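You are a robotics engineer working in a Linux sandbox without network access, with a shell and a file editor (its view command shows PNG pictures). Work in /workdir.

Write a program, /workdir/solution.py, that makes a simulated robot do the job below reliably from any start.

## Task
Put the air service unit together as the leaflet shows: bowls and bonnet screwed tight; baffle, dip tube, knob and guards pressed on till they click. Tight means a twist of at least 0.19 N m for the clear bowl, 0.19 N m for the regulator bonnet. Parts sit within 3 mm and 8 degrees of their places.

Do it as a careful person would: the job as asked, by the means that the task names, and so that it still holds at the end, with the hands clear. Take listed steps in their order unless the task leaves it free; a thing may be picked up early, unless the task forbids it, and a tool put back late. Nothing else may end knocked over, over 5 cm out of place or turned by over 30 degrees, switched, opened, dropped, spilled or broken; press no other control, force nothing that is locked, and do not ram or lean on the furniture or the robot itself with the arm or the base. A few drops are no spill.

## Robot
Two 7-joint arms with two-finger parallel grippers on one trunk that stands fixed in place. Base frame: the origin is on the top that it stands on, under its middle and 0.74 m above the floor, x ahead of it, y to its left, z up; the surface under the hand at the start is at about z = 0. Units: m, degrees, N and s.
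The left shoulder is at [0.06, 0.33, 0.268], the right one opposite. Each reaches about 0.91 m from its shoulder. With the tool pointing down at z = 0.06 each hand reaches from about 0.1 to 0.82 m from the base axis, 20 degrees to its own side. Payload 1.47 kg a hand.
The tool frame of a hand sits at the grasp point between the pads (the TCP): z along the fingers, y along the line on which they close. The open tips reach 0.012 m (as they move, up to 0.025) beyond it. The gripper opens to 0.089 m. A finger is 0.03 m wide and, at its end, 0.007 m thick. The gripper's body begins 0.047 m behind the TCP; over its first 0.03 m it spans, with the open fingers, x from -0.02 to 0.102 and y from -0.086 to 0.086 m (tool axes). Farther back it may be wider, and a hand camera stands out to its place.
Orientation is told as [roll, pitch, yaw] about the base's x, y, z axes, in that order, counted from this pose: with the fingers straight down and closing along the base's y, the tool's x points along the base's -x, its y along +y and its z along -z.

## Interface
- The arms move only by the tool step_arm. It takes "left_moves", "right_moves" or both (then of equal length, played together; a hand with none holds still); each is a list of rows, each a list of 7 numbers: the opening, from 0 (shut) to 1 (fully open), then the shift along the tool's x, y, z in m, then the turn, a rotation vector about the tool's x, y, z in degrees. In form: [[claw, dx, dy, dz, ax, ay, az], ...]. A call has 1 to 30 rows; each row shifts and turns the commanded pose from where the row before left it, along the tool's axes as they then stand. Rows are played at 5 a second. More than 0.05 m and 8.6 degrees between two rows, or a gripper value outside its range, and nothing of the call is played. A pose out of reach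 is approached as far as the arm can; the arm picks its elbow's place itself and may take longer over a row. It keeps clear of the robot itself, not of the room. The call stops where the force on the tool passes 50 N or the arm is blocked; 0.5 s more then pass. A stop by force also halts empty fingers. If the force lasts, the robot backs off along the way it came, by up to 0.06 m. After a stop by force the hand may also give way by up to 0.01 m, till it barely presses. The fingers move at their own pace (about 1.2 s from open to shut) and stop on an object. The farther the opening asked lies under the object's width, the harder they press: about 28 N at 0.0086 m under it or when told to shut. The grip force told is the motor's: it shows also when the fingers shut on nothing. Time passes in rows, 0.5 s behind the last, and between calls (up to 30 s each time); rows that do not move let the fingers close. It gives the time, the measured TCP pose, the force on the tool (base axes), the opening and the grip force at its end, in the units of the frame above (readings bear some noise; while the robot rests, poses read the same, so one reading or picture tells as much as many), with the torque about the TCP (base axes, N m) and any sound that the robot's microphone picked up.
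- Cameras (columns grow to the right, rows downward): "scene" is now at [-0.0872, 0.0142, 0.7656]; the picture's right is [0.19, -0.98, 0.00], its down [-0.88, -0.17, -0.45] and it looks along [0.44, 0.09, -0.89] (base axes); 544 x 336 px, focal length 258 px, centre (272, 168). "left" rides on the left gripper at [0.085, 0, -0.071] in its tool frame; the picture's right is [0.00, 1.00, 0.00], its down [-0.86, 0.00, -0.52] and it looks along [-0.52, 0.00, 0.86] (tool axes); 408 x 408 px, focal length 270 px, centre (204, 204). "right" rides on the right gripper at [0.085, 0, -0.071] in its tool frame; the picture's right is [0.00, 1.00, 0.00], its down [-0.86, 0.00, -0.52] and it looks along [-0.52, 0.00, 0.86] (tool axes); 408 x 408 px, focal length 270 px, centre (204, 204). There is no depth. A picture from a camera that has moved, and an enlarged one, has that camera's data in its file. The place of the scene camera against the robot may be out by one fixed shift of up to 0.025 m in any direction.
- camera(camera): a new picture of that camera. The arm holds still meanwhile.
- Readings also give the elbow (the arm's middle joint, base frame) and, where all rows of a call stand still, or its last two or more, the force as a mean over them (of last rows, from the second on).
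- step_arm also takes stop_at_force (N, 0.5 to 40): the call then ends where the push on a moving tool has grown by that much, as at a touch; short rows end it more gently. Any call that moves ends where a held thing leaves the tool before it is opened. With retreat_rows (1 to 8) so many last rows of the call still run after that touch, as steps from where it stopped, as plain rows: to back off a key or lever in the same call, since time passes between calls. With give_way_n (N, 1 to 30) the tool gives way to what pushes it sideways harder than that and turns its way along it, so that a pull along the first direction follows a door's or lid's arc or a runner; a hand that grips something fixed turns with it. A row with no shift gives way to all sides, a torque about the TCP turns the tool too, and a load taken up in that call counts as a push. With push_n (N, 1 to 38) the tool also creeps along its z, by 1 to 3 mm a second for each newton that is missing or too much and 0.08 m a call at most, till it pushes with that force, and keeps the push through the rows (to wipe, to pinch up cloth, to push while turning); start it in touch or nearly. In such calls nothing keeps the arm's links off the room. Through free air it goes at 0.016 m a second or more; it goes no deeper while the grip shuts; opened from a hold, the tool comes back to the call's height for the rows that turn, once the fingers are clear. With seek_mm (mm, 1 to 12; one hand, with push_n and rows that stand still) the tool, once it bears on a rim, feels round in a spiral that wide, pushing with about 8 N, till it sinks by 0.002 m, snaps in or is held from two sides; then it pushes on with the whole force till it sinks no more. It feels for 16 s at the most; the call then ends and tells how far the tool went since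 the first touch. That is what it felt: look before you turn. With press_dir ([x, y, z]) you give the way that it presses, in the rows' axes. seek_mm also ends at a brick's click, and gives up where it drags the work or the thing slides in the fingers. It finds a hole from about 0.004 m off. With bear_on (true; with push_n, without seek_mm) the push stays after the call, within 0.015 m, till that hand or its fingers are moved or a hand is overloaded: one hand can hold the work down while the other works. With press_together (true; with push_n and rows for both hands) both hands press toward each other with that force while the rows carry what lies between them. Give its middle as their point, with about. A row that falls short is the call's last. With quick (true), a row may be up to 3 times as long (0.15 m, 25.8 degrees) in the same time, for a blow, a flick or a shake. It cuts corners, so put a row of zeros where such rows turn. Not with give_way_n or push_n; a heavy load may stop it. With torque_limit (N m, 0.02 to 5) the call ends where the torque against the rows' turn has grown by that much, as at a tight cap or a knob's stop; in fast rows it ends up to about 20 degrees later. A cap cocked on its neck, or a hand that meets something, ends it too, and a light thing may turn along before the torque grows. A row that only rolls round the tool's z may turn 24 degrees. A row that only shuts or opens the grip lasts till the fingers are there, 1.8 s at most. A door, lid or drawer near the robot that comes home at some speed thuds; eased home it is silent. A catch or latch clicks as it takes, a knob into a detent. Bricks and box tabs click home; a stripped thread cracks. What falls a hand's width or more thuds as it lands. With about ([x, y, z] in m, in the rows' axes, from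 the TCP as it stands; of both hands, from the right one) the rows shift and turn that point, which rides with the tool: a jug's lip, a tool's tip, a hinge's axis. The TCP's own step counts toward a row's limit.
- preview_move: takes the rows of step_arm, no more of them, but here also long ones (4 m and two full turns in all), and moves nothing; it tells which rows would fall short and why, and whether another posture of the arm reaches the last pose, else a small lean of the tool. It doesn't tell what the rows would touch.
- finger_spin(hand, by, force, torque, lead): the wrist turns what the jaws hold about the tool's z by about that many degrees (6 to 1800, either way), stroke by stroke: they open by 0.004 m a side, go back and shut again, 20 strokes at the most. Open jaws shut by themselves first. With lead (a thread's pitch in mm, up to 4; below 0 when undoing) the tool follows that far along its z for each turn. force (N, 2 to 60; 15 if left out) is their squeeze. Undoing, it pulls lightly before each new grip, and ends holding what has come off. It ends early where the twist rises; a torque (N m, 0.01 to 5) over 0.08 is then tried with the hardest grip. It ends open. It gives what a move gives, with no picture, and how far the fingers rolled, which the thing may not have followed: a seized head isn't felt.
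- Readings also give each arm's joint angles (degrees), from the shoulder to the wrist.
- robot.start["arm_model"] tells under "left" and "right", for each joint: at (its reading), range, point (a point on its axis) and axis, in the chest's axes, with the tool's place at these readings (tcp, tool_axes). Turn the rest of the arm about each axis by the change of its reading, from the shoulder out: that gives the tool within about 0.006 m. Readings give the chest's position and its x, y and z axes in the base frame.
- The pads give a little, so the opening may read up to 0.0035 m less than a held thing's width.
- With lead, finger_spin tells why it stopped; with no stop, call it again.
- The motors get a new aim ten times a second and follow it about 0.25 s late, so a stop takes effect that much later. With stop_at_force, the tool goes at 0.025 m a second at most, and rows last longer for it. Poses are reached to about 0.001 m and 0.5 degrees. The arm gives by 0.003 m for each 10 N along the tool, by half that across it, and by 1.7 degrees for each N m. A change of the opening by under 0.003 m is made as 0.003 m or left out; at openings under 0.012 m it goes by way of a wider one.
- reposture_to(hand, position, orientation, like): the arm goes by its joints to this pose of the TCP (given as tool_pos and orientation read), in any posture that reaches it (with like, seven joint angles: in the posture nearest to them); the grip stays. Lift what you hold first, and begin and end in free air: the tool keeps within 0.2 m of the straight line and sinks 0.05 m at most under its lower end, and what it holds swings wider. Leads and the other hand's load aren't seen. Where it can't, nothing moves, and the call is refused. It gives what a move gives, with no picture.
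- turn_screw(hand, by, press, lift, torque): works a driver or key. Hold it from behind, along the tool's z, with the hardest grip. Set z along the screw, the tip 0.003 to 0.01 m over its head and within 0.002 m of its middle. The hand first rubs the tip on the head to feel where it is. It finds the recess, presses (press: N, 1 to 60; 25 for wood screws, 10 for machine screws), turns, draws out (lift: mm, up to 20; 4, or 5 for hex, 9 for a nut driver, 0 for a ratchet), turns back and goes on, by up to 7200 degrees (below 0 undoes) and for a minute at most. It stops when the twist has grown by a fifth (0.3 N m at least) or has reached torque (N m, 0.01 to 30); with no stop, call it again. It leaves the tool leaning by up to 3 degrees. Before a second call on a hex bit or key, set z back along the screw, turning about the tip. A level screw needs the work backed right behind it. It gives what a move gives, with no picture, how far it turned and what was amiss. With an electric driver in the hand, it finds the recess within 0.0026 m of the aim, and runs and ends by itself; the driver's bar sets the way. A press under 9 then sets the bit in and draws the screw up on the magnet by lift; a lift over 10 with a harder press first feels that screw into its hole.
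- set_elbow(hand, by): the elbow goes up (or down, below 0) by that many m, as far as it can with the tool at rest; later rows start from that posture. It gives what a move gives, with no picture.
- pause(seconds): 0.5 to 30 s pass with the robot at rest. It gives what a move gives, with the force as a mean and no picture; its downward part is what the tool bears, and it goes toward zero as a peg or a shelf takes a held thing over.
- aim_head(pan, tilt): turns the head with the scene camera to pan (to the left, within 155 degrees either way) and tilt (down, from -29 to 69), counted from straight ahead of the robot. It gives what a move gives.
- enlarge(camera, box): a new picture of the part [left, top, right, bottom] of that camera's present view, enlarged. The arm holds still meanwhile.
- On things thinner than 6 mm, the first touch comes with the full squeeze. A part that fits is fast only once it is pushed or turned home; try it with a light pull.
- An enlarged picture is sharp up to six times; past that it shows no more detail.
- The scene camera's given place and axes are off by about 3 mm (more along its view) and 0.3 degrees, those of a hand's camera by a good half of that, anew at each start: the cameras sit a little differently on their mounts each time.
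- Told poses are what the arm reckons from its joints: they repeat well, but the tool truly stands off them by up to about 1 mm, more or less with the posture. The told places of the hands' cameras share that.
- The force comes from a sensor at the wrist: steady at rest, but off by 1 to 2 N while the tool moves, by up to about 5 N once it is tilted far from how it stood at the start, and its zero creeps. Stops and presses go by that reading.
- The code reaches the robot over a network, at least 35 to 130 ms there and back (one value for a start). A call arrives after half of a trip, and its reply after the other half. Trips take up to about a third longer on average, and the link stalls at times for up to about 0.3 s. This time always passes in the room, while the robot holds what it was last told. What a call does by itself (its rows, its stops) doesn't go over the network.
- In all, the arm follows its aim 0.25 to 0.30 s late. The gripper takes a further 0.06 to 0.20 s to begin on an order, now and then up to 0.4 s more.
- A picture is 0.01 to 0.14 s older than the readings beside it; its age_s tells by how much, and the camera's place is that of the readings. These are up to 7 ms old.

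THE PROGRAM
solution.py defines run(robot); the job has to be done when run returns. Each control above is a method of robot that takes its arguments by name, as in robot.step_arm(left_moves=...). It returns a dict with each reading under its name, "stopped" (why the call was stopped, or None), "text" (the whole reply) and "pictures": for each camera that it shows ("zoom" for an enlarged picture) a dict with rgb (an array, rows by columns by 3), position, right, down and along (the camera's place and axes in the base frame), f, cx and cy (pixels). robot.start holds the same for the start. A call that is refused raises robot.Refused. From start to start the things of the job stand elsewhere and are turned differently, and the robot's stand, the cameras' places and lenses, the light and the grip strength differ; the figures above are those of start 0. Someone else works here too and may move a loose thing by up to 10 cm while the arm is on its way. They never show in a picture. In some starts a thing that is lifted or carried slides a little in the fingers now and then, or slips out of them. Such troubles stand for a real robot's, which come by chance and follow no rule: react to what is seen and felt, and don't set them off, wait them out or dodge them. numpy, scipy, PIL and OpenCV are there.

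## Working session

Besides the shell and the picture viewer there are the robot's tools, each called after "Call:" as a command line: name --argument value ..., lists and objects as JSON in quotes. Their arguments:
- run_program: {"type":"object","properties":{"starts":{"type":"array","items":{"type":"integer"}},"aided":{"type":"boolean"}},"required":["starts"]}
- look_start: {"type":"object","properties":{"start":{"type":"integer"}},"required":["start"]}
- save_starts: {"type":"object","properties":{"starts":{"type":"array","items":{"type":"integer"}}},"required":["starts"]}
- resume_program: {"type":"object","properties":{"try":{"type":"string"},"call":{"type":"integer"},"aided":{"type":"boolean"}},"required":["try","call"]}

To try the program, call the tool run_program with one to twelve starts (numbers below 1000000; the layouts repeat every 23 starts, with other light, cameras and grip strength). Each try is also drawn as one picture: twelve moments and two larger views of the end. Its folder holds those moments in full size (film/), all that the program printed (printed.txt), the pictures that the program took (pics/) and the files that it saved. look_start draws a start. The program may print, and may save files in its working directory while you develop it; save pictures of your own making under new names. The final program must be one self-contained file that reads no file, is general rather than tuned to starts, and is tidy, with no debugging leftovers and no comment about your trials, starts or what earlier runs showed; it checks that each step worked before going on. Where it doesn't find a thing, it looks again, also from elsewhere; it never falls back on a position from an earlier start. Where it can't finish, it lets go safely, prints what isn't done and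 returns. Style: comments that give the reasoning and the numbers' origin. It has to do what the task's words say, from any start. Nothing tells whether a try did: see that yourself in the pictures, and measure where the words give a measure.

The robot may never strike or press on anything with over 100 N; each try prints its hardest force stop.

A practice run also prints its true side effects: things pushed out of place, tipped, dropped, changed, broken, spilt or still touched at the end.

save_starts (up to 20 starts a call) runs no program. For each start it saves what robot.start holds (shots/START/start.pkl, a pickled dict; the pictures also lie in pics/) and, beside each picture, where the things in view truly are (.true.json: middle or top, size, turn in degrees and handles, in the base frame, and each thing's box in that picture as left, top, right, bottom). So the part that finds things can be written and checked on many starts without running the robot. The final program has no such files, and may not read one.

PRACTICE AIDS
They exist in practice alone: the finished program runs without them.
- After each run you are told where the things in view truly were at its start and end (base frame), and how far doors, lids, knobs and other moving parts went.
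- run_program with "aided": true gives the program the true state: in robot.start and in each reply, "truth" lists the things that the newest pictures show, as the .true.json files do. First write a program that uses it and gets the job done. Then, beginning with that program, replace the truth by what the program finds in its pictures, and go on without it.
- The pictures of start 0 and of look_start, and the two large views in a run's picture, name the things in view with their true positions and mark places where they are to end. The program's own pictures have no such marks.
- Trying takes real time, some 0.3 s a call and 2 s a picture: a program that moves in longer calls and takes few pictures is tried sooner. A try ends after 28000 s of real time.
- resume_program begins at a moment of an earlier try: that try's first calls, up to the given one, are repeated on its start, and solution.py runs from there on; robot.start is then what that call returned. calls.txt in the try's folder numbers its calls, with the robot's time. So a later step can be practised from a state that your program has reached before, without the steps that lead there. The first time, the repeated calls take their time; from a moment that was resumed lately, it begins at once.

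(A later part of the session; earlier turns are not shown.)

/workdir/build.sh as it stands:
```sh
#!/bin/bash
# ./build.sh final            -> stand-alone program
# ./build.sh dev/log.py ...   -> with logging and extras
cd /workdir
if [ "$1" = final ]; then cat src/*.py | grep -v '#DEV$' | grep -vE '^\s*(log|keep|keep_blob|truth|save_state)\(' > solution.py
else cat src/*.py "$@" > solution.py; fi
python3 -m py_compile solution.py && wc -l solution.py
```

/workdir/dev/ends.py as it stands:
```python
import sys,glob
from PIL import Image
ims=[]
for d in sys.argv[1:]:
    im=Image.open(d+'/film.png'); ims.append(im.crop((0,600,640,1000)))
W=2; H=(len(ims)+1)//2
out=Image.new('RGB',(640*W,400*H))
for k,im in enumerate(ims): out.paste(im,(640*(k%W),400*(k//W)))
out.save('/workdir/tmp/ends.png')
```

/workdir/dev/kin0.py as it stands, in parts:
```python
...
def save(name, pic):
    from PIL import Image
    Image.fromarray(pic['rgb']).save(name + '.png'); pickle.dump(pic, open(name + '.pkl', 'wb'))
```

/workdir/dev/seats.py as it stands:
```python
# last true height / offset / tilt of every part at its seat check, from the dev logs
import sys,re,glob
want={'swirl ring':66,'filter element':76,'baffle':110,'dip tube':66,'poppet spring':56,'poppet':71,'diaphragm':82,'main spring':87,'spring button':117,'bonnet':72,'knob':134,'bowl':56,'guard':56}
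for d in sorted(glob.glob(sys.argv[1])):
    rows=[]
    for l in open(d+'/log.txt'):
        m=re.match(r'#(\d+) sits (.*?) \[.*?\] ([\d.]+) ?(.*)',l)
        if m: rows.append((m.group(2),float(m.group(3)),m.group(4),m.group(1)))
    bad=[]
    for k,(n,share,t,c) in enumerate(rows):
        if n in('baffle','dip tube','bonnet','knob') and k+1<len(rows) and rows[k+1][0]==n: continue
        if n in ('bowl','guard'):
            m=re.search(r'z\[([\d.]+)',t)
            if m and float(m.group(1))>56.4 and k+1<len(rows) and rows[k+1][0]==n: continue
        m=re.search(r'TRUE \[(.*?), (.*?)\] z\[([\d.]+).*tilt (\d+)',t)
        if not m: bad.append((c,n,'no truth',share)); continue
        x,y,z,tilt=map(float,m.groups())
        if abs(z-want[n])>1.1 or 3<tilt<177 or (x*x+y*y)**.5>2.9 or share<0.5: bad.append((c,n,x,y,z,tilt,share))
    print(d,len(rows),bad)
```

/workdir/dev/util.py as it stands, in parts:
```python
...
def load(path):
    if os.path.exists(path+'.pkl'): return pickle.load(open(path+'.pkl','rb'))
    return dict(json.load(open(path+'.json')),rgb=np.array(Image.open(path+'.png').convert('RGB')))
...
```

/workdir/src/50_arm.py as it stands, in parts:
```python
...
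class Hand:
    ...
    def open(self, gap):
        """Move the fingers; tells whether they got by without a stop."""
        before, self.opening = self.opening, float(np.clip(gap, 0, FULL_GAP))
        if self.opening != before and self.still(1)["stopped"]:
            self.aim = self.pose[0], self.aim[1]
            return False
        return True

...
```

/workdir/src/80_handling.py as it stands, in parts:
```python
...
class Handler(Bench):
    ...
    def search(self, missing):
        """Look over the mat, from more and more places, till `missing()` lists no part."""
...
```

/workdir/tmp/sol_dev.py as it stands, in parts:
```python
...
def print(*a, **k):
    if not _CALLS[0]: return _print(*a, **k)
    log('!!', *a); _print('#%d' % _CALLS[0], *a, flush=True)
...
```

Call:
run_program --starts '[315,330,331,332,333,334,335,336]' --aided true

```text
start 315: the program ran to its end; ended at 1521 s after 882 calls; force stops 0; side effects: none; picture: runs/058_start315/film.png
truly, at the start (base frame, m): swirl ring middle [0.407, 0.045, 0.005], turned 98.0 degrees; filter element middle [0.351, 0.469, 0.017], turned 67.0 degrees; poppet spring middle [0.45, -0.351, 0.008], turned -35.0 degrees; brass poppet middle [0.49, -0.255, 0.009], turned 25.0 degrees; regulator diaphragm middle [0.097, 0.095, 0.01], turned -86.0 degrees; main spring middle [0.235, -0.188, 0.018], turned -81.0 degrees; filter baffle middle [0.369, 0.207, 0.009], turned -10.0 degrees; clear bowl middle [0.194, 0.149, 0.022], turned -62.0 degrees; bowl guard middle [0.023, 0.178, 0.026], turned -124.0 degrees; clear bowl middle [0.414, -0.042, 0.022], turned -134.0 degrees; bowl guard middle [0.239, 0.265, 0.026], turned -73.0 degrees; regulator bonnet middle [0.224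, -0.032, 0.021], turned 61.0 degrees; regulator knob middle [0.204, -0.27, 0.011], turned -36.0 degrees; dip tube middle [0.426, 0.152, 0.009], turned 176.0 degrees; leaflet middle [0.577, 0.09, 0.133], turned -90.0 degrees
truly, at the end (base frame, m): filter baffle middle [0.298, 0.178, 0.119], turned -21.0 degrees; clear bowl middle [0.298, 0.002, 0.106], turned 124.0 degrees; bowl guard middle [0.298, 0.178, 0.088], turned -110.0 degrees; clear bowl middle [0.298, 0.178, 0.106], turned -114.0 degrees; bowl guard middle [0.298, 0.002, 0.088], turned -11.0 degrees; regulator bonnet middle [0.298, 0.09, 0.11], turned 8.0 degrees; regulator knob middle [0.298, 0.09, 0.145], turned -41.0 degrees; dip tube middle [0.298, 0.002, 0.096], turned -32.0 degrees
#531 knob: the knob slipped out of the fingers
#879 The unit is put together.

start 330: the program ran to its end; ended at 1324 s after 777 calls; force stops 0; side effects: none; picture: runs/058_start330/film.png
truly, at the start (base frame, m): swirl ring middle [0.215, 0.269, 0.005], turned 42.0 degrees; filter element middle [0.417, 0.084, 0.017], turned 66.0 degrees; poppet spring middle [0.267, -0.21, 0.008], turned 80.0 degrees; brass poppet middle [0.294, -0.383, 0.009], turned 147.0 degrees; regulator diaphragm middle [0.108, -0.13, 0.01], turned 19.0 degrees; main spring middle [0.329, -0.26, 0.018], turned -51.0 degrees; spring button middle [0.426, -0.277, 0.006], turned 139.0 degrees; filter baffle middle [0.465, 0.147, 0.009], turned 126.0 degrees; clear bowl middle [0.405, 0.36, 0.022], turned 180.0 degrees; bowl guard middle [0.368, 0.242, 0.026], turned 140.0 degrees; clear bowl middle [0.145, 0.006, 0.022], turned 36.0 degrees; bowl guard middle [0.26, 0.401, 0.026], turned -65.0 degrees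; regulator bonnet middle [0.425, -0.04, 0.021], turned -128.0 degrees; regulator knob middle [0.246, 0.002, 0.011], turned -116.0 degrees; dip tube middle [0.474, -0.343, 0.009], turned 102.0 degrees; leaflet middle [0.627, 0.04, 0.133], turned -90.0 degrees
truly, at the end (base frame, m): filter baffle middle [0.348, 0.128, 0.119], turned 126.0 degrees; clear bowl middle [0.348, -0.048, 0.106], turned 16.0 degrees; bowl guard middle [0.348, -0.048, 0.088], turned -74.0 degrees; clear bowl middle [0.348, 0.128, 0.106], turned -85.0 degrees; bowl guard middle [0.348, 0.128, 0.088], turned -116.0 degrees; regulator bonnet middle [0.348, 0.04, 0.11], turned 149.0 degrees; regulator knob middle [0.348, 0.04, 0.145], turned -131.0 degrees; dip tube middle [0.348, -0.048, 0.096], turned -89.0 degrees
#457 bonnet: the bonnet has slid in the fingers
#677 guard: the guard slipped out of the fingers
#775 The unit is put together.

start 331: the program ran to its end; ended at 1491 s after 884 calls; force stops 0; side effects: none; picture: runs/058_start331/film.png
truly, at the start (base frame, m): swirl ring middle [0.247, 0.387, 0.005], turned 82.0 degrees; filter element middle [0.422, 0.127, 0.017], turned -119.0 degrees; brass poppet middle [0.376, -0.236, 0.009], turned -131.0 degrees; regulator diaphragm middle [0.102, -0.017, 0.01], turned -156.0 degrees; main spring middle [0.185, -0.368, 0.018], turned -32.0 degrees; spring button middle [0.303, -0.201, 0.006], turned -10.0 degrees; filter baffle middle [0.186, 0.349, 0.009], turned -69.0 degrees; clear bowl middle [0.361, 0.221, 0.022], turned 51.0 degrees; bowl guard middle [0.265, 0.268, 0.026], turned 99.0 degrees; clear bowl middle [0.403, -0.148, 0.022], turned 24.0 degrees; bowl guard middle [0.104, 0.198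, 0.026], turned -39.0 degrees; regulator bonnet middle [0.358, -0.366, 0.021], turned 96.0 degrees; regulator knob middle [0.199, -0.438, 0.011], turned -170.0 degrees; dip tube middle [0.185, -0.065, 0.009], turned -91.0 degrees; leaflet middle [0.572, -0.021, 0.133], turned -90.0 degrees
truly, at the end (base frame, m): filter baffle middle [0.298, 0.078, 0.119], turned -50.0 degrees; clear bowl middle [0.298, 0.078, 0.106], turned -113.0 degrees; bowl guard middle [0.298, 0.078, 0.088], turned -60.0 degrees; clear bowl middle [0.298, -0.098, 0.106], turned -6.0 degrees; bowl guard middle [0.298, -0.098, 0.088], turned 64.0 degrees; regulator bonnet middle [0.298, -0.01, 0.11], turned -40.0 degrees; regulator knob middle [0.298, -0.01, 0.145], turned -170.0 degrees; dip tube middle [0.298, -0.098, 0.096], turned -81.0 degrees
#231 dip tube: things are not where they seemed to be
#733 guard: the guard slipped out of the fingers
#795 guard: the guard slipped out of the fingers
#819 guard: the guard slipped out of the fingers
#881 The unit is put together.

start 332: the program ran to its end; ended at 1419 s after 826 calls; force stops 0; side effects: none; picture: runs/058_start332/film.png
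truly, at the start (base frame, m): swirl ring middle [0.265, -0.011, 0.005], turned -117.0 degrees; filter element middle [0.362, 0.288, 0.017], turned -45.0 degrees; regulator diaphragm middle [0.476, -0.195, 0.01], turned 109.0 degrees; main spring middle [0.105, -0.058, 0.018], turned 152.0 degrees; spring button middle [0.465, -0.273, 0.006], turned 156.0 degrees; filter baffle middle [0.229, 0.052, 0.009], turned 32.0 degrees; clear bowl middle [0.482, 0.367, 0.022], turned 25.0 degrees; bowl guard middle [0.44, 0.198, 0.026], turned 163.0 degrees; clear bowl middle [0.471, -0.039, 0.022], turned -48.0 degrees; bowl guard middle [0.247, 0.317, 0.026], turned 71.0 degrees; regulator bonnet middle [0.277, -0.222, 0.021], turned 91.0 degrees; regulator knob middle [0.37, -0.397, 0.011], turned 85.0 degrees; dip tube middle [0.389, -0.179, 0.009], turned 37.0 degrees; leaflet middle [0.627, 0.04, 0.133], turned -90.0 degrees
truly, at the end (base frame, m): 
#268 poppet spring: the hand was held up on its way to the poppet spring
#287 poppet spring: the hand was held up on its way to the poppet spring
#821 The unit is put together.

start 333: the program ran to its end; ended at 1513 s after 878 calls; force stops 0; side effects: none; picture: runs/058_start333/film.png
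truly, at the start (base frame, m): filter element middle [0.154, 0.183, 0.017], turned -5.0 degrees; brass poppet middle [0.21, -0.045, 0.009], turned 54.0 degrees; regulator diaphragm middle [0.046, -0.143, 0.01], turned 73.0 degrees; main spring middle [0.289, -0.183, 0.018], turned -44.0 degrees; spring button middle [0.312, -0.37, 0.006], turned 94.0 degrees; clear bowl middle [0.376, 0.316, 0.022], turned -11.0 degrees; bowl guard middle [0.304, 0.474, 0.026], turned -165.0 degrees; clear bowl middle [0.39, 0.066, 0.022], turned -46.0 degrees; bowl guard middle [0.22, 0.35, 0.026], turned -168.0 degrees; regulator bonnet middle [0.474, -0.252, 0.021], turned 26.0 degrees; regulator knob middle [0.408, -0.165, 0.011], turned 53.0 degrees; dip tube middle [0.24, 0.062, 0.009], turned 71.0 degrees; leaflet middle [0.577, 0.09, 0.133], turned -90.0 degrees
truly, at the end (base frame, m): filter baffle middle [0.298, 0.178, 0.119], turned -46.0 degrees; clear bowl middle [0.298, 0.002, 0.106], turned 34.0 degrees; bowl guard middle [0.298, 0.178, 0.088], turned -151.0 degrees; clear bowl middle [0.298, 0.178, 0.106], turned -96.0 degrees; bowl guard middle [0.298, 0.002, 0.088], turned 87.0 degrees; regulator bonnet middle [0.298, 0.09, 0.11], turned 44.0 degrees; regulator knob middle [0.298, 0.09, 0.145], turned 112.0 degrees; dip tube middle [0.298, 0.002, 0.096], turned -79.0 degrees
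#341 poppet spring: the robot won't move its left arm that way
#548 bonnet: things are not where they seemed to be
#874 The unit is put together.

start 334: the program ran to its end; ended at 1318 s after 762 calls; force stops 0; side effects: none; picture: runs/058_start334/film.png
truly, at the start (base frame, m): brass poppet middle [0.394, -0.116, 0.009], turned 60.0 degrees; regulator diaphragm middle [0.277, -0.291, 0.01], turned 42.0 degrees; main spring middle [0.216, -0.148, 0.018], turned 33.0 degrees; spring button middle [0.135, 0.13, 0.006], turned 100.0 degrees; filter baffle middle [0.269, 0.149, 0.009], turned 178.0 degrees; clear bowl middle [0.445, 0.304, 0.022], turned -173.0 degrees; bowl guard middle [0.483, 0.403, 0.026], turned -84.0 degrees; clear bowl middle [0.174, -0.238, 0.022], turned 63.0 degrees; bowl guard middle [0.468, 0.051, 0.026], turned -31.0 degrees; regulator bonnet middle [0.434, -0.241, 0.021], turned -131.0 degrees; regulator knob middle [0.185, -0.334, 0.011], turned 176.0 degrees; dip tube middle [0.233, -0.049, 0.009], turned -87.0 degrees; leaflet middle [0.627, 0.09, 0.133], turned -90.0 degrees
truly, at the end (base frame, m): 
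#760 The unit is put together.

start 335: the program ran to its end; ended at 1197 s after 692 calls; force stops 0; side effects: none; picture: runs/058_start335/film.png
truly, at the start (base frame, m): swirl ring middle [0.437, 0.176, 0.005], turned 128.0 degrees; filter element middle [0.387, 0.338, 0.017], turned -38.0 degrees; regulator diaphragm middle [0.246, 0.148, 0.01], turned -76.0 degrees; main spring middle [0.442, -0.014, 0.018], turned 43.0 degrees; spring button middle [0.342, -0.052, 0.006], turned 81.0 degrees; filter baffle middle [0.477, 0.296, 0.009], turned -10.0 degrees; clear bowl middle [0.343, 0.544, 0.022], turned -2.0 degrees; bowl guard middle [0.59, 0.532, 0.026], turned -121.0 degrees; clear bowl middle [0.223, 0.007, 0.022], turned 29.0 degrees; bowl guard middle [0.301, 0.421, 0.026], turned 77.0 degrees; regulator bonnet middle [0.523, -0.22, 0.021], turned 178.0 degrees; regulator knob middle [0.347, -0.277, 0.011], turned 85.0 degrees; dip tube middle [0.215, -0.125, 0.009], turned -137.0 degrees; leaflet middle [0.627, 0.14, 0.133], turned -90.0 degrees
truly, at the end (base frame, m): 
#690 The unit is put together.

start 336: the program ran to its end; ended at 1988 s after 1215 calls; force stops 0; side effects: none; picture: runs/058_start336/film.png
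truly, at the start (base frame, m): swirl ring middle [0.08, 0.202, 0.005], turned -178.0 degrees; filter element middle [0.264, 0.384, 0.017], turned 124.0 degrees; brass poppet middle [0.423, -0.174, 0.009], turned 177.0 degrees; regulator diaphragm middle [0.233, -0.324, 0.01], turned -15.0 degrees; main spring middle [0.317, -0.337, 0.018], turned -2.0 degrees; spring button middle [0.316, -0.415, 0.006], turned -161.0 degrees; filter baffle middle [0.265, 0.091, 0.009], turned -6.0 degrees; clear bowl middle [0.149, -0.159, 0.022], turned -22.0 degrees; bowl guard middle [0.392, -0.009, 0.026], turned -83.0 degrees; clear bowl middle [0.145, -0.047, 0.022], turned 123.0 degrees; bowl guard middle [0.435, 0.237, 0.026], turned 172.0 degrees; regulator bonnet middle [0.32, -0.561, 0.021], turned 157.0 degrees; regulator knob middle [-0.005, -0.198, 0.011], turned -67.0 degrees; dip tube middle [0.414, -0.114, 0.009], turned 63.0 degrees; leaflet middle [0.577, -0.11, 0.133], turned -90.0 degrees; stroke adjuster middle [0.318, -0.795, 0.036], turned -90.0 degrees
truly, at the end (base frame, m): 
#695 knob: the left arm finds no clear way
#959 bowl: the bowl has slid in the fingers
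#1029 guard: the guard slipped out of the fingers
#1115 guard: the guard slipped out of the fingers
#1213 The unit is put together.
```

```bash
cd /workdir; python3 dev/seats.py 'runs/058_start*'; grep -hE "(gripped|sits) (baffle|poppet [0-9\[])" runs/058_start*/log.txt | cut -c1-150; grep -c -E "LEANT|NEAR" runs/058_start*/log.txt; echo; grep -E "plan|!!|slid|TRUE" runs/058_start336/log.txt | awk '{n=substr($1,2)+0} n>560' | grep -E "plan|!!" | cut -c1-110; ./build.sh final; awk 'length>120' solution.py
```

```text
runs/058_start315 23 [('781', 'guard', 'no truth', 0.9244)]
runs/058_start330 23 []
runs/058_start331 24 []
runs/058_start332 23 [('756', 'guard', 'no truth', 0.8692), ('821', 'guard', 'no truth', 0.9186)]
runs/058_start333 23 []
runs/058_start334 23 [('706', 'guard', 'no truth', 0.9391), ('751', 'guard', 'no truth', 0.8985), ('760', 'guard', 'no truth', 0.8769)]
runs/058_start335 23 [('621', 'guard', 'no truth', 0.913), ('690', 'guard', 'no truth', 0.9198)]
runs/058_start336 25 [('1097', 'guard', 'no truth', 0.8812), ('1203', 'guard', 'no truth', 0.8671), ('1213', 'guard', 'no truth', 0.8367)]
#184 gripped baffle 18.0000 18.0000 22.9 [0.1054, 0.066, -0.3] [0.6, -0.4, 0.2]
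#198 sits baffle [0.1024, -0.1876, 0.5] 0.8377 TRUE [-0.6221, -0.2349] z[112.0, 129.0] tilt 0
#206 sits baffle [-0.3731, -0.1271, 0.6868] 0.8929 TRUE [-0.6221, -0.2349] z[110.0, 127.0] tilt 0
#313 gripped poppet 6.0000 6.0000 26.5 [0.7155, 0.2083, -0.5717] [-0.4, 0.4, 0.3]
#325 sits poppet [-0.356, 0.3519, 0.7973] 0.8042 TRUE [0.43, 1.18] z[71.0, 89.0] tilt 0
#176 gripped baffle 17.5000 18.0000 23.9 [0.0377, -0.7647, -0.1] [0.1, 0.1, -0.1]
#188 sits baffle [0.4811, -0.4347, 0.6435] 0.8179 TRUE [-0.4002, 0.2486] z[112.0, 129.0] tilt 0
#196 sits baffle [0.2, -0.5, 1.11] 0.8411 TRUE [-0.4002, 0.2486] z[110.0, 127.0] tilt 0
#287 gripped poppet 6.1000 6.0000 26.7 [0.1184, 0.0454, -0.7717] [-0.1, 0.3, 0.1]
#300 sits poppet [-0.4576, -0.2828, -0.922] 0.8531 TRUE [0.2176, 0.4202] z[71.0, 89.0] tilt 0
#177 gripped baffle 17.9000 18.0000 19.8 [-0.2138, 0.0203, 0.4149] [0.0, -0.2, 0.3]
#197 gripped baffle 17.9000 18.0000 21.0 [-0.0767, -0.097, -0.4] [-0.2, 0.0, 0.5]
#210 sits baffle [0.5061, -0.353, 0.6594] 0.8513 TRUE [0.3318, -0.6193] z[112.0, 129.0] tilt 0
#218 sits baffle [0.41, -0.56, 1.37] 0.8921 TRUE [0.3318, -0.6193] z[110.0, 127.0] tilt 0
#335 gripped poppet 5.9000 6.0000 26.8 [0.1736, -0.4485, -0.7717] [-0.1, 0.4, 0.0]
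#348 sits poppet [2.31, -0.57, 3.2] 0.9496 TRUE [0.2531, -0.1193] z[71.0, 89.0] tilt 0
#353 sits poppet [0.338, 0.5187, 0.5996] 0.7163 TRUE [0.2531, -0.1193] z[71.0, 89.0] tilt 0
#176 gripped baffle 17.8000 18.0000 19.9 [0.2785, -0.2533, -0.7] [0.3, 0.3, 0.3]
#190 sits baffle [-0.2614, -0.9072, -0.5463] 0.8977 TRUE [-0.298, -0.8743] z[112.0, 129.0] tilt 0
#198 sits baffle [-0.5, -1.06, 0.12] 0.8717 TRUE [-0.298, -0.8743] z[110.0, 127.0] tilt 0
#380 gripped poppet 14.7000 14.6000 22.1 [0.5965, 0.4357, 0.6242] [0.1, -1.2, -1.9]
#402 gripped poppet 5.9000 6.0000 26.3 [-0.4332, 0.0072, -0.0717] [-0.3, 0.7, -0.1]
#413 sits poppet [0.4467, -0.1844, 0.1789] 0.6800 TRUE [-0.2739, -0.3743] z[71.0, 89.0] tilt 0
#234 gripped baffle 17.9000 18.0000 24.2 [-0.1826, -0.844, -0.6] [-0.2, 0.3, 0.1]
#248 sits baffle [-0.2268, -0.347, 0.6275] 0.8235 TRUE [0.0424, -0.0981] z[112.0, 129.0] tilt 0
#256 sits baffle [-0.15, -0.48, 1.33] 0.8500 TRUE [0.0424, -0.0981] z[110.0, 127.0] tilt 0
#420 gripped poppet 6.0000 6.0000 26.6 [-0.5258, -0.4, -0.9717] [0.0, 0.3, -0.4]
#432 sits poppet [-0.1543, -0.2063, 0.0266] 0.7517 TRUE [0.1657, 0.4018] z[71.0, 89.0] tilt 0
#229 gripped baffle 17.6000 18.0000 21.5 [-0.1116, -0.8209, 0.5] [-0.5, 0.1, 0.5]
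#242 sits baffle [-0.0833, -0.0344, 0.8329] 0.8406 TRUE [-0.2033, -0.4557] z[112.0, 129.0] tilt 0
#250 sits baffle [-0.01, -0.43, 1.02] 0.8690 TRUE [-0.2033, -0.4557] z[110.0, 127.0] tilt 0
#342 gripped poppet 5.6000 6.0000 27.1 [0.1443, 0.8087, -0.0717] [-0.3, 0.0, 0.0]
#354 sits poppet [-0.0393, 0.4077, -0.0276] 0.8621 TRUE [-0.15, 0.0443] z[71.0, 89.0] tilt 0
#166 gripped baffle 17.9000 18.0000 23.9 [0.2176, -0.2631, -0.6] [-0.3, -0.1, 0.5]
#178 sits baffle [-0.3733, -0.8945, -0.457] 0.8978 TRUE [0.2394, -0.7706] z[112.0, 129.0] tilt 0
#187 sits baffle [-0.2314, -0.5888, 0.3169] 0.9079 TRUE [0.2394, -0.7706] z[110.0, 127.0] tilt 0
#277 gripped poppet 14.8000 14.6000 23.6 [-0.1566, 0.0619, 0.3242] [0.1, 0.0, 0.0]
#302 gripped poppet 5.9000 6.0000 26.7 [0.5519, -0.8242, -0.2717] [-0.5, -0.5, 1.6]
#314 sits poppet [1.54, 0.0, 1.81] 0.9416 TRUE [0.1438, -0.2707] z[71.0, 89.0] tilt 0
#229 gripped baffle 18.0000 18.0000 24.1 [-0.133, 0.3073, -0.2] [0.0, -0.1, 0.8]
#242 sits baffle [-0.108, -0.7533, -0.6254] 0.9033 TRUE [-0.169, -0.9102] z[112.0, 129.0] tilt 0
#250 sits baffle [0.3559, -0.6309, -0.1158] 0.8900 TRUE [-0.169, -0.9102] z[110.0, 127.0] tilt 0
#360 gripped poppet 6.0000 6.0000 27.9 [0.0318, -0.6951, -0.3717] [-0.2, 0.2, 0.5]
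#371 sits poppet [2.23, -0.53, 3.66] 0.9034 TRUE [-0.1909, -0.4102] z[71.0, 89.0] tilt 0
#376 sits poppet [-0.46, 1.82, 3.19] 0.8321 TRUE [-0.1909, -0.4102] z[71.0, 89.0] tilt 0
#381 sits poppet [2.11, -0.55, 3.5] 0.8881 TRUE [-0.1909, -0.4102] z[71.0, 89.0] tilt 0
runs/058_start315/log.txt:0
runs/058_start330/log.txt:0
runs/058_start331/log.txt:0
runs/058_start332/log.txt:0
runs/058_start333/log.txt:1
runs/058_start334/log.txt:0
runs/058_start335/log.txt:0
runs/058_start336/log.txt:0

#582 plan main spring right 0.6125 0 None [0.0, 0.0, 39.68] 20.8000 34.8000 [0.0, 0.0, 0.09] None [-1.66, -36.
#608 plan spring button right 0.5130 0 None [0.0, 0.0, 27.55] 26.0000 40.0000 [0.0, 0.0, 0.09] None [-18.27, -
#632 plan bonnet right 2.8299 -15 76 [-50.5, 0.0, 19.93] 35.0000 49.0000 [0.0, 0.0, 0.09] None [-43.88, -26.16
#659 plan bonnet right 0.4277 0 None [0.0, 0.0, 59.04] 35.0000 49.0000 [0.0, 0.0, 0.09] None [-20.76, -35.93, 
#690 plan knob left 1.3857 -15 -15 [3.56, 0.0, 29.55] 38.0000 52.0000 [0.0, 0.0, 0.09] None [100.81, 13.84, 0.
#695 !! knob: the left arm finds no clear way
#695 plan knob right 1.7177 -30 -30 [14.75, 0.0, 27.4] 38.0000 52.0000 [0.0, 0.0, 0.09] None [136.91, -35.59, 
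#722 plan knob right 0.5737 0 None [0.0, 0.0, 28.78] 38.0000 52.0000 [0.0, 0.0, 0.09] None [-17.84, -33.73, 0.
#753 plan bowl right 1.6757 -15 75 [-66.48, 0.0, 31.64] 44.0000 58.0000 [0.0, 0.0, 0.09] None [64.21, -30.73, 
#795 plan bowl right 1.0544 45 -45 [31.65, 0.0, 41.79] 44.0000 58.0000 [0.0, 0.0, 0.09] None [53.17, 36.61, 0.
#821 plan bowl right 0.0660 0 None [0.0, 0.0, 76.14] 44.0000 58.0000 [0.0, 0.0, 0.09] None [68.62, 12.24, 0.0,
#849 plan bowl left 0.4265 0 0 [44.5, 0.0, 13.14] 44.0000 58.0000 [0.0, 0.0, 0.09] None [76.94, -6.24, 0.0, 14
#875 plan bowl right 1.1050 -30 60 [-38.43, 0.0, 36.39] 44.0000 58.0000 [0.0, 0.0, 0.09] None [68.34, 7.65, 0.
#913 plan bowl right 1.1023 -30 60 [-38.43, 0.0, 36.39] 44.0000 58.0000 [0.0, 0.0, 0.09] None [66.44, 19.69, 0
#941 plan bowl right 0.1110 0 None [0.0, 0.0, 76.14] 44.0000 58.0000 [0.0, 0.0, 0.09] None [75.52, -2.47, 0.0,
#959 !! bowl: the bowl has slid in the fingers
#976 plan bowl right 0.0562 0 None [0.0, 0.0, 76.14] 44.0000 58.0000 [0.0, 0.0, 0.09] None [-13.69, -21.16, 0.
#1005 plan guard left 1.0937 45 -45 [24.9, 0.0, 33.04] 51.2000 65.2000 [0.0, 0.0, 0.09] None [36.66, 5.58, 0.0
#1029 !! guard: the guard slipped out of the fingers
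#1037 plan guard right 1.1027 -30 60 [-28.43, 0.0, 28.89] 51.2000 65.2000 [0.0, 0.0, 0.09] None [57.02, 38.57,
#1064 plan guard right 0.0827 0 None [0.0, 0.0, 63.14] 51.2000 65.2000 [0.0, 0.0, 0.09] None [72.13, 7.57, 0.0
#1097 plan guard left 2.7295 0 74 [-44.5, 0.0, 13.14] 51.2000 65.2000 [0.0, 0.0, 0.09] None [44.3, 9.44, 0.0, 
#1115 !! guard: the guard slipped out of the fingers
#1125 plan guard left 0.6533 0 0 [-32.5, 0.0, 13.14] 51.2000 65.2000 [0.0, 0.0, 0.09] None [48.23, 26.34, 0.0,
#1152 plan guard left 1.0283 -30 60 [-28.43, 0.0, 28.89] 51.2000 65.2000 [0.0, 0.0, 0.09] None [43.8, 3.53, 0.
#1175 plan guard right 0.1387 0 None [0.0, 0.0, 63.14] 51.2000 65.2000 [0.0, 0.0, 0.09] None [57.22, 23.18, 0.
#1213 !! The unit is put together.
2339 solution.py
```

```bash
cd /workdir; for g in '04[2-8]' '058'; do echo $g; for f in runs/${g}_start*/log.txt; do grep -cE "sits poppet \[" $f; done | sort | uniq -c; done; grep NEAR runs/058_start333/log.txt | cut -c1-160; cp solution.py tmp/solution_059.py; grep -nE 'log\(|keep\(|truth|save_state|pickle|DEV' solution.py
```

```text
04[2-8]
      1 0
     40 1
      7 2
058
      6 1
      1 2
      1 3
#824 NEAR step_arm right 25 0.0242 [68.2, 42.5, 8.1, 98.8, 35.6, 15.5, -62.3]
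1144:    hue = np.log(unclipped(picture, free) + 12) @ [[-1, -1], [0, 2], [1, -1]]
1420:    grey = np.log(picture.colours(picture.pixels(points)).mean(2) + 20)
1467:        inside, outside = (np.log(picture.colours(picture.pixels(line)) + 12) for line in lines)
```

Call:
run_program --starts '[345,346,347,348,349,350,351,352,353,354,355,356]' --aided false

```text
start 345: the program ran to its end; ended at 1508 s after 931 calls; force stops 0; side effects: none; picture: runs/059_start345/film.png
truly, at the start (base frame, m): poppet spring middle [0.278, 0.201, 0.008], turned -73.0 degrees; brass poppet middle [0.34, -0.265, 0.009], turned -104.0 degrees; regulator diaphragm middle [0.434, -0.113, 0.01], turned 49.0 degrees; main spring middle [0.255, -0.09, 0.018], turned 69.0 degrees; spring button middle [0.274, 0.043, 0.006], turned -44.0 degrees; filter baffle middle [0.365, 0.392, 0.009], turned 163.0 degrees; clear bowl middle [0.235, 0.109, 0.022], turned -171.0 degrees; bowl guard middle [0.394, 0.493, 0.026], turned -119.0 degrees; clear bowl middle [0.101, 0.158, 0.022], turned 54.0 degrees; bowl guard middle [0.237, 0.297, 0.026], turned -9.0 degrees; regulator bonnet middle [0.582, -0.138, 0.021], turned -88.0 degrees; regulator knob middle [0.094, -0.085, 0.011], turned -171.0 degrees; dip tube middle [0.462, 0.136, 0.009], turned 97.0 degrees; leaflet middle [0.61, 0.165, 0.133], turned -90.0 degrees
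truly, at the end (base frame, m): filter baffle middle [0.348, 0.228, 0.119], turned 148.0 degrees; clear bowl middle [0.348, 0.228, 0.106], turned 8.0 degrees; bowl guard middle [0.348, 0.228, 0.088], turned -39.0 degrees; clear bowl middle [0.348, 0.052, 0.106], turned -74.0 degrees; bowl guard middle [0.348, 0.052, 0.088], turned 105.0 degrees; regulator bonnet middle [0.348, 0.14, 0.11], turned -26.0 degrees; regulator knob middle [0.348, 0.14, 0.145], turned -96.0 degrees; dip tube middle [0.348, 0.052, 0.096], turned -124.0 degrees
filter element: the filter element has slid in the fingers
dip tube: the dip tube slipped out of the fingers
dip tube: the dip tube slipped out of the fingers
diaphragm: the diaphragm has slid in the fingers
The unit is put together.

start 346: the program ran to its end; ended at 1355 s after 783 calls; force stops 0; side effects: none; picture: runs/059_start346/film.png
truly, at the start (base frame, m): swirl ring middle [0.444, 0.126, 0.005], turned 136.0 degrees; filter element middle [0.231, 0.245, 0.017], turned -8.0 degrees; poppet spring middle [0.49, -0.34, 0.008], turned -66.0 degrees; brass poppet middle [0.368, -0.414, 0.009], turned 42.0 degrees; regulator diaphragm middle [0.261, 0.074, 0.01], turned 53.0 degrees; main spring middle [0.11, -0.014, 0.018], turned -66.0 degrees; spring button middle [0.424, -0.122, 0.006], turned -125.0 degrees; filter baffle middle [0.385, 0.337, 0.009], turned 111.0 degrees; clear bowl middle [0.419, 0.025, 0.022], turned 75.0 degrees; bowl guard middle [0.472, 0.22, 0.026], turned -63.0 degrees; clear bowl middle [0.234, -0.068, 0.022], turned -67.0 degrees; bowl guard middle [0.237, 0.17, 0.026], turned -128.0 degrees; regulator bonnet middle [0.159, -0.473, 0.021], turned 174.0 degrees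; regulator knob middle [0.431, -0.25, 0.011], turned -159.0 degrees; dip tube middle [0.427, -0.343, 0.009], turned -118.0 degrees; leaflet middle [0.627, -0.06, 0.133], turned -90.0 degrees
truly, at the end (base frame, m): filter baffle middle [0.348, 0.028, 0.119], turned 111.0 degrees; clear bowl middle [0.348, -0.148, 0.106], turned -24.0 degrees; bowl guard middle [0.348, 0.028, 0.088], turned -134.0 degrees; clear bowl middle [0.348, 0.028, 0.106], turned -56.0 degrees; bowl guard middle [0.348, -0.148, 0.088], turned -46.0 degrees; regulator bonnet middle [0.348, -0.06, 0.11], turned -35.0 degrees; regulator knob middle [0.348, -0.06, 0.145], turned -159.0 degrees; dip tube middle [0.348, -0.148, 0.096], turned -20.0 degrees
The unit is put together.

start 347: the program ran to its end; ended at 1316 s after 741 calls; force stops 0; side effects: none; picture: runs/059_start347/film.png
truly, at the start (base frame, m): swirl ring middle [0.136, 0.213, 0.005], turned -44.0 degrees; filter element middle [0.282, -0.032, 0.017], turned -115.0 degrees; poppet spring middle [0.344, -0.194, 0.008], turned -20.0 degrees; brass poppet middle [0.435, -0.031, 0.009], turned -40.0 degrees; regulator diaphragm middle [0.109, -0.13, 0.01], turned 117.0 degrees; main spring middle [0.384, -0.326, 0.018], turned -172.0 degrees; spring button middle [0.329, -0.476, 0.006], turned -101.0 degrees; filter baffle middle [0.265, 0.229, 0.009], turned 142.0 degrees; clear bowl middle [0.228, 0.333, 0.022], turned 105.0 degrees; bowl guard middle [0.422, 0.186, 0.026], turned -12.0 degrees; clear bowl middle [0.16, -0.013, 0.022], turned 60.0 degrees; bowl guard middle [0.459, 0.384, 0.026], turned 18.0 degrees; regulator bonnet middle [0.243, -0.322, 0.021], turned 69.0 degrees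; regulator knob middle [0.422, -0.183, 0.011], turned -39.0 degrees; dip tube middle [0.456, -0.377, 0.009], turned -113.0 degrees; leaflet middle [0.627, -0.01, 0.133], turned -90.0 degrees
truly, at the end (base frame, m): filter baffle middle [0.348, 0.078, 0.119], turned 141.0 degrees; clear bowl middle [0.348, -0.098, 0.106], turned 157.0 degrees; bowl guard middle [0.348, -0.098, 0.088], turned 165.0 degrees; clear bowl middle [0.348, 0.078, 0.106], turned 111.0 degrees; bowl guard middle [0.348, 0.078, 0.088], turned 166.0 degrees; regulator bonnet middle [0.348, -0.01, 0.11], turned 154.0 degrees; regulator knob middle [0.348, -0.01, 0.145], turned -69.0 degrees; dip tube middle [0.348, -0.098, 0.096], turned -61.0 degrees
The unit is put together.

start 348: the program ran to its end; ended at 1316 s after 774 calls; force stops 0; side effects: none; picture: runs/059_start348/film.png
truly, at the start (base frame, m): swirl ring middle [0.447, 0.291, 0.005], turned 28.0 degrees; filter element middle [0.193, 0.195, 0.017], turned -109.0 degrees; poppet spring middle [0.449, 0.023, 0.008], turned 134.0 degrees; brass poppet middle [0.49, -0.069, 0.009], turned 137.0 degrees; regulator diaphragm middle [0.237, -0.004, 0.01], turned -149.0 degrees; main spring middle [0.316, -0.208, 0.018], turned -30.0 degrees; spring button middle [0.274, -0.265, 0.006], turned 27.0 degrees; filter baffle middle [0.173, -0.083, 0.009], turned -95.0 degrees; clear bowl middle [0.13, 0.105, 0.022], turned 131.0 degrees; bowl guard middle [0.269, 0.156, 0.026], turned 161.0 degrees; clear bowl middle [0.513, -0.294, 0.022], turned 119.0 degrees; bowl guard middle [0.353, 0.394, 0.026], turned 162.0 degrees; regulator bonnet middle [0.233, -0.361, 0.021], turned -164.0 degrees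; regulator knob middle [0.405, -0.148, 0.011], turned 151.0 degrees; dip tube middle [0.494, -0.208, 0.009], turned -180.0 degrees; leaflet middle [0.617, 0.033, 0.133], turned -89.0 degrees
truly, at the end (base frame, m): 
The unit is put together.

start 349: the program ran to its end; ended at 1310 s after 765 calls; force stops 0; side effects: none; picture: runs/059_start349/film.png
truly, at the start (base frame, m): swirl ring middle [0.457, 0.374, 0.005], turned -6.0 degrees; filter element middle [0.225, 0.021, 0.017], turned 47.0 degrees; poppet spring middle [0.265, 0.175, 0.008], turned -53.0 degrees; regulator diaphragm middle [0.141, -0.156, 0.01], turned -132.0 degrees; main spring middle [0.326, -0.203, 0.018], turned 45.0 degrees; spring button middle [0.426, -0.116, 0.006], turned 12.0 degrees; filter baffle middle [0.429, 0.231, 0.009], turned 1.0 degrees; clear bowl middle [0.467, 0.071, 0.022], turned 22.0 degrees; bowl guard middle [0.349, 0.392, 0.026], turned -171.0 degrees; clear bowl middle [0.13, 0.014, 0.022], turned -6.0 degrees; bowl guard middle [0.256, 0.285, 0.026], turned -153.0 degrees; regulator bonnet middle [0.35, -0.331, 0.021], turned 159.0 degrees; regulator knob middle [0.473, -0.201, 0.011], turned 35.0 degrees; dip tube middle [0.532, -0.324, 0.009], turned -136.0 degrees; leaflet middle [0.627, 0.04, 0.133], turned -90.0 degrees
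truly, at the end (base frame, m): filter baffle middle [0.348, 0.128, 0.119], turned -14.0 degrees; clear bowl middle [0.348, -0.048, 0.106], turned -149.0 degrees; bowl guard middle [0.348, 0.128, 0.088], turned -120.0 degrees; clear bowl middle [0.348, 0.128, 0.106], turned -100.0 degrees; bowl guard middle [0.348, -0.048, 0.088], turned 15.0 degrees; regulator bonnet middle [0.348, 0.04, 0.11], turned 97.0 degrees; regulator knob middle [0.348, 0.04, 0.145], turned 35.0 degrees; dip tube middle [0.348, -0.048, 0.096], turned -83.0 degrees
swirl ring: the fingers did not close on the swirl ring as they should
The unit is put together.

start 350: the program ran to its end; ended at 1621 s after 996 calls; force stops 0; side effects: none; picture: runs/059_start350/film.png
truly, at the start (base frame, m): swirl ring middle [0.209, -0.187, 0.005], turned -78.0 degrees; filter element middle [0.245, 0.372, 0.017], turned -37.0 degrees; brass poppet middle [0.245, -0.301, 0.009], turned -89.0 degrees; regulator diaphragm middle [0.024, -0.232, 0.01], turned 82.0 degrees; main spring middle [0.385, -0.109, 0.018], turned 130.0 degrees; spring button middle [0.306, -0.324, 0.006], turned -58.0 degrees; filter baffle middle [0.372, -0.03, 0.009], turned -8.0 degrees; clear bowl middle [0.063, 0.211, 0.022], turned -115.0 degrees; bowl guard middle [0.369, 0.323, 0.026], turned -159.0 degrees; clear bowl middle [0.094, -0.048, 0.022], turned 103.0 degrees; bowl guard middle [0.199, 0.155, 0.026], turned 144.0 degrees; regulator bonnet middle [0.192, -0.452, 0.021], turned 45.0 degrees; regulator knob middle [0.407, -0.168, 0.011], turned 171.0 degrees; dip tube middle [0.367, -0.251, 0.009], turned 40.0 degrees; leaflet middle [0.556, -0.091, 0.133], turned -88.0 degrees
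truly, at the end (base frame, m): filter baffle middle [0.298, 0.078, 0.119], turned -24.0 degrees; clear bowl middle [0.298, 0.078, 0.106], turned -99.0 degrees; bowl guard middle [0.298, 0.078, 0.088], turned 169.0 degrees; clear bowl middle [0.298, -0.098, 0.106], turned 3.0 degrees; bowl guard middle [0.298, -0.098, 0.088], turned 15.0 degrees; regulator bonnet middle [0.298, -0.01, 0.11], turned 65.0 degrees; regulator knob middle [0.298, -0.01, 0.145], turned -144.0 degrees; dip tube middle [0.298, -0.098, 0.096], turned -6.0 degrees
poppet: the poppet slipped out of the fingers
diaphragm: the hand was held up on its way to the diaphragm
bonnet: things are not where they seemed to be
guard: the guard slipped out of the fingers
The unit is put together.

start 351: the program ran to its end; ended at 1557 s after 935 calls; force stops 0; side effects: none; picture: runs/059_start351/film.png
truly, at the start (base frame, m): swirl ring middle [0.216, 0.072, 0.005], turned -161.0 degrees; filter element middle [0.392, 0.044, 0.017], turned -73.0 degrees; poppet spring middle [0.367, -0.431, 0.008], turned 122.0 degrees; brass poppet middle [0.224, -0.1, 0.009], turned -60.0 degrees; regulator diaphragm middle [0.371, -0.515, 0.01], turned 104.0 degrees; main spring middle [0.212, -0.328, 0.018], turned -72.0 degrees; spring button middle [0.194, -0.265, 0.006], turned -62.0 degrees; filter baffle middle [0.142, 0.143, 0.009], turned -151.0 degrees; clear bowl middle [0.199, -0.165, 0.022], turned 121.0 degrees; bowl guard middle [0.285, 0.407, 0.026], turned -106.0 degrees; clear bowl middle [0.087, -0.144, 0.022], turned 56.0 degrees; bowl guard middle [0.31, 0.16, 0.026], turned -103.0 degrees; regulator bonnet middle [0.279, -0.408, 0.021], turned 125.0 degrees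; regulator knob middle [0.328, -0.318, 0.011], turned 63.0 degrees; dip tube middle [0.414, -0.127, 0.009], turned -159.0 degrees; leaflet middle [0.568, -0.141, 0.133], turned -89.0 degrees
truly, at the end (base frame, m): filter baffle middle [0.298, -0.022, 0.119], turned -171.0 degrees; clear bowl middle [0.298, -0.198, 0.106], turned 48.0 degrees; bowl guard middle [0.298, -0.198, 0.088], turned -109.0 degrees; clear bowl middle [0.298, -0.022, 0.106], turned -22.0 degrees; bowl guard middle [0.297, -0.023, 0.088], turned 113.0 degrees; regulator bonnet middle [0.298, -0.11, 0.11], turned -15.0 degrees; regulator knob middle [0.298, -0.11, 0.145], turned 139.0 degrees; dip tube middle [0.298, -0.198, 0.096], turned 118.0 degrees
poppet spring: the poppet spring has slid in the fingers
guard: the guard slipped out of the fingers
guard: the guard slipped out of the fingers
The unit is put together.

start 352: the program ran to its end; ended at 1275 s after 761 calls; force stops 0; side effects: none; picture: runs/059_start352/film.png
truly, at the start (base frame, m): swirl ring middle [0.404, 0.286, 0.005], turned -87.0 degrees; filter element middle [0.328, 0.35, 0.017], turned 159.0 degrees; poppet spring middle [0.486, 0.022, 0.008], turned 173.0 degrees; brass poppet middle [0.265, -0.108, 0.009], turned 124.0 degrees; regulator diaphragm middle [0.18, -0.335, 0.01], turned -176.0 degrees; main spring middle [0.178, -0.182, 0.018], turned 53.0 degrees; spring button middle [0.481, -0.036, 0.006], turned 5.0 degrees; filter baffle middle [0.264, 0.163, 0.009], turned -122.0 degrees; clear bowl middle [0.444, 0.18, 0.022], turned -15.0 degrees; bowl guard middle [0.247, 0.253, 0.026], turned -110.0 degrees; clear bowl middle [0.19, 0.006, 0.022], turned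 167.0 degrees; bowl guard middle [0.182, 0.135, 0.026], turned -81.0 degrees; regulator bonnet middle [0.578, -0.3, 0.021], turned 50.0 degrees; regulator knob middle [0.37, -0.171, 0.011], turned 15.0 degrees; dip tube middle [0.401, -0.465, 0.009], turned -82.0 degrees; leaflet middle [0.627, 0.04, 0.133], turned -90.0 degrees
truly, at the end (base frame, m): 
The unit is put together.

start 353: the program ran to its end; ended at 1294 s after 723 calls; force stops 0; side effects: none; picture: runs/059_start353/film.png
truly, at the start (base frame, m): swirl ring middle [0.215, 0.269, 0.005], turned 42.0 degrees; filter element middle [0.417, 0.085, 0.017], turned 66.0 degrees; poppet spring middle [0.267, -0.21, 0.008], turned 80.0 degrees; brass poppet middle [0.294, -0.383, 0.009], turned 147.0 degrees; regulator diaphragm middle [0.108, -0.13, 0.01], turned 19.0 degrees; main spring middle [0.329, -0.259, 0.018], turned -51.0 degrees; spring button middle [0.426, -0.277, 0.006], turned 139.0 degrees; filter baffle middle [0.465, 0.147, 0.009], turned 126.0 degrees; clear bowl middle [0.405, 0.36, 0.022], turned 180.0 degrees; bowl guard middle [0.368, 0.242, 0.026], turned 140.0 degrees; clear bowl middle [0.145, 0.006, 0.022], turned 36.0 degrees; bowl guard middle [0.26, 0.401, 0.026], turned -65.0 degrees; regulator bonnet middle [0.425, -0.04, 0.021], turned -128.0 degrees; regulator knob middle [0.246, 0.002, 0.011], turned -116.0 degrees; dip tube middle [0.474, -0.343, 0.009], turned 102.0 degrees; leaflet middle [0.627, 0.04, 0.133], turned -90.0 degrees
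truly, at the end (base frame, m): 
The unit is put together.

start 354: the program ran to its end; ended at 1339 s after 788 calls; force stops 0; side effects: none; picture: runs/059_start354/film.png
truly, at the start (base frame, m): swirl ring middle [0.247, 0.387, 0.005], turned 82.0 degrees; filter element middle [0.422, 0.127, 0.017], turned -119.0 degrees; brass poppet middle [0.376, -0.236, 0.009], turned -131.0 degrees; regulator diaphragm middle [0.102, -0.017, 0.01], turned -156.0 degrees; main spring middle [0.185, -0.367, 0.018], turned -32.0 degrees; spring button middle [0.303, -0.201, 0.006], turned -10.0 degrees; filter baffle middle [0.186, 0.349, 0.009], turned -69.0 degrees; clear bowl middle [0.361, 0.221, 0.022], turned 51.0 degrees; bowl guard middle [0.265, 0.268, 0.026], turned 99.0 degrees; clear bowl middle [0.403, -0.147, 0.022], turned 24.0 degrees; bowl guard middle [0.104, 0.199, 0.026], turned -39.0 degrees; regulator bonnet middle [0.358, -0.366, 0.021], turned 96.0 degrees; regulator knob middle [0.199, -0.438, 0.011], turned -170.0 degrees; dip tube middle [0.185, -0.065, 0.009], turned -91.0 degrees; leaflet middle [0.572, -0.021, 0.133], turned -90.0 degrees
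truly, at the end (base frame, m): filter baffle middle [0.298, 0.078, 0.119], turned -54.0 degrees; clear bowl middle [0.298, 0.078, 0.106], turned -158.0 degrees; bowl guard middle [0.298, 0.078, 0.088], turned -45.0 degrees; clear bowl middle [0.298, -0.098, 0.106], turned -39.0 degrees; bowl guard middle [0.298, -0.098, 0.088], turned -117.0 degrees; regulator bonnet middle [0.298, -0.01, 0.11], turned -38.0 degrees; regulator knob middle [0.298, -0.01, 0.145], turned -169.0 degrees; dip tube middle [0.298, -0.098, 0.096], turned -137.0 degrees
The unit is put together.

start 355: the program ran to its end; ended at 1416 s after 854 calls; force stops 0; side effects: none; picture: runs/059_start355/film.png
truly, at the start (base frame, m): swirl ring middle [0.265, -0.011, 0.005], turned -117.0 degrees; filter element middle [0.362, 0.288, 0.017], turned -45.0 degrees; brass poppet middle [0.059, -0.193, 0.009], turned 104.0 degrees; regulator diaphragm middle [0.476, -0.195, 0.01], turned 109.0 degrees; main spring middle [0.105, -0.058, 0.018], turned 152.0 degrees; spring button middle [0.465, -0.273, 0.006], turned 156.0 degrees; filter baffle middle [0.229, 0.052, 0.009], turned 32.0 degrees; clear bowl middle [0.482, 0.367, 0.022], turned 25.0 degrees; bowl guard middle [0.44, 0.198, 0.026], turned 163.0 degrees; clear bowl middle [0.471, -0.039, 0.022], turned -48.0 degrees; bowl guard middle [0.247, 0.317, 0.026], turned 71.0 degrees; regulator bonnet middle [0.277, -0.222, 0.021], turned 91.0 degrees; regulator knob middle [0.37, -0.397, 0.011], turned 85.0 degrees; dip tube middle [0.389, -0.179, 0.009], turned 37.0 degrees; leaflet middle [0.627, 0.04, 0.133], turned -90.0 degrees
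truly, at the end (base frame, m): filter baffle middle [0.348, 0.128, 0.119], turned 77.0 degrees; clear bowl middle [0.348, 0.128, 0.106], turned -128.0 degrees; bowl guard middle [0.348, -0.048, 0.088], turned -148.0 degrees; clear bowl middle [0.348, -0.048, 0.106], turned -129.0 degrees; bowl guard middle [0.348, 0.128, 0.088], turned 90.0 degrees; regulator bonnet middle [0.348, 0.04, 0.11], turned -41.0 degrees; regulator knob middle [0.348, 0.04, 0.145], turned 160.0 degrees; dip tube middle [0.348, -0.048, 0.096], turned -46.0 degrees
swirl ring: things are not where they seemed to be
poppet spring: the hand was held up on its way to the poppet spring
poppet spring: the hand was held up on its way to the poppet spring
poppet spring: the hand was held up on its way to the poppet spring
poppet spring: the hand was held up on its way to the poppet spring
The unit is put together.

start 356: the program ran to its end; ended at 1424 s after 857 calls; force stops 0; side effects: none; picture: runs/059_start356/film.png
truly, at the start (base frame, m): swirl ring middle [0.179, 0.428, 0.005], turned -170.0 degrees; filter element middle [0.154, 0.183, 0.017], turned -5.0 degrees; regulator diaphragm middle [0.046, -0.143, 0.01], turned 73.0 degrees; main spring middle [0.289, -0.183, 0.018], turned -44.0 degrees; spring button middle [0.312, -0.37, 0.006], turned 94.0 degrees; clear bowl middle [0.376, 0.316, 0.022], turned -11.0 degrees; bowl guard middle [0.304, 0.474, 0.026], turned -165.0 degrees; clear bowl middle [0.39, 0.066, 0.022], turned -46.0 degrees; bowl guard middle [0.22, 0.35, 0.026], turned -168.0 degrees; regulator bonnet middle [0.474, -0.252, 0.021], turned 26.0 degrees; regulator knob middle [0.408, -0.165, 0.011], turned 53.0 degrees; dip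 tube middle [0.24, 0.062, 0.009], turned 71.0 degrees; leaflet middle [0.577, 0.09, 0.133], turned -90.0 degrees
truly, at the end (base frame, m): filter baffle middle [0.298, 0.178, 0.119], turned 74.0 degrees; clear bowl middle [0.298, 0.002, 0.106], turned 37.0 degrees; bowl guard middle [0.298, 0.178, 0.088], turned -119.0 degrees; clear bowl middle [0.298, 0.178, 0.106], turned 93.0 degrees; bowl guard middle [0.298, 0.002, 0.088], turned 73.0 degrees; regulator bonnet middle [0.298, 0.09, 0.11], turned -28.0 degrees; regulator knob middle [0.298, 0.09, 0.145], turned 138.0 degrees; dip tube middle [0.298, 0.002, 0.096], turned -83.0 degrees
bonnet: things are not where they seemed to be
knob: things are not where they seemed to be
The unit is put together.
```

```bash
cd /workdir; python3 dev/ends.py runs/059_start348 runs/059_start352 runs/059_start353 runs/059_start349; python3 - <<'E'
L=[l.split() for l in open('runs/059_start349/calls.txt')][85:175]
prev=float(L[0][1]); out=[]
for n,t,_,c in L:
    t=float(t); d=t-prev; prev=t
    out.append(f"{n}{c[0] if c!='reposture_to' else 'R'}{d:.1f}" if c not in('enlarge','camera') else c[0])
print(' '.join(out))
import glob,re,json
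from PIL import Image, ImageDraw
fs=sorted(glob.glob('runs/059_start349/pics/*.png'),key=lambda f:int(re.search(r'pics/(\d+)',f).group(1)))
sel=[]
for f in fs:
    j=json.load(open(f[:-3]+'json'))
    if 'zoom' in f and j['position'][2]<0.25 and abs(j['position'][0]-0.457)<0.16 and abs(j['position'][1]-0.374)<0.16: sel.append((f,j))
sel=sel[:10]
W=Image.new('RGB',(300*5,600))
for i,(f,j) in enumerate(sel):
    im=Image.open(f).convert('RGB').resize((300,300)); ImageDraw.Draw(im).text((4,4),f.split('/')[-1]+' z%.3f'%j['position'][2],fill='red'); W.paste(im,(300*(i%5),300*(i//5)))
W.save('tmp/b.png')
E
```

```text
e e e c e e e e e e e e 98R2.0 99R1.3 c e e e e 105R1.4 106R1.3 107R1.3 108R1.3 c 110R1.6 111R1.4 112R1.3 c e e 116s2.1 117R2.1 118R1.3 c e e 122s3.9 e 124s2.3 125s1.2 126s1.2 127s1.9 128R1.4 129R1.4 130R1.3 131R1.4 132s1.6 c e 135s2.3 136R2.3 c e e 140s3.1 e 142s2.4 143s2.3 e 145s1.9 e 147R1.5 e 149s1.5 150s2.8 151s1.2 152s1.2 153s2.3 154s1.2 155s5.2 156s1.2 157s1.8 158s1.5 e 160s2.1 161R1.6 c e e e 166s3.1 e 168s2.4 169s2.0 e 171s1.8 e 173R1.5 e 175s1.3
```

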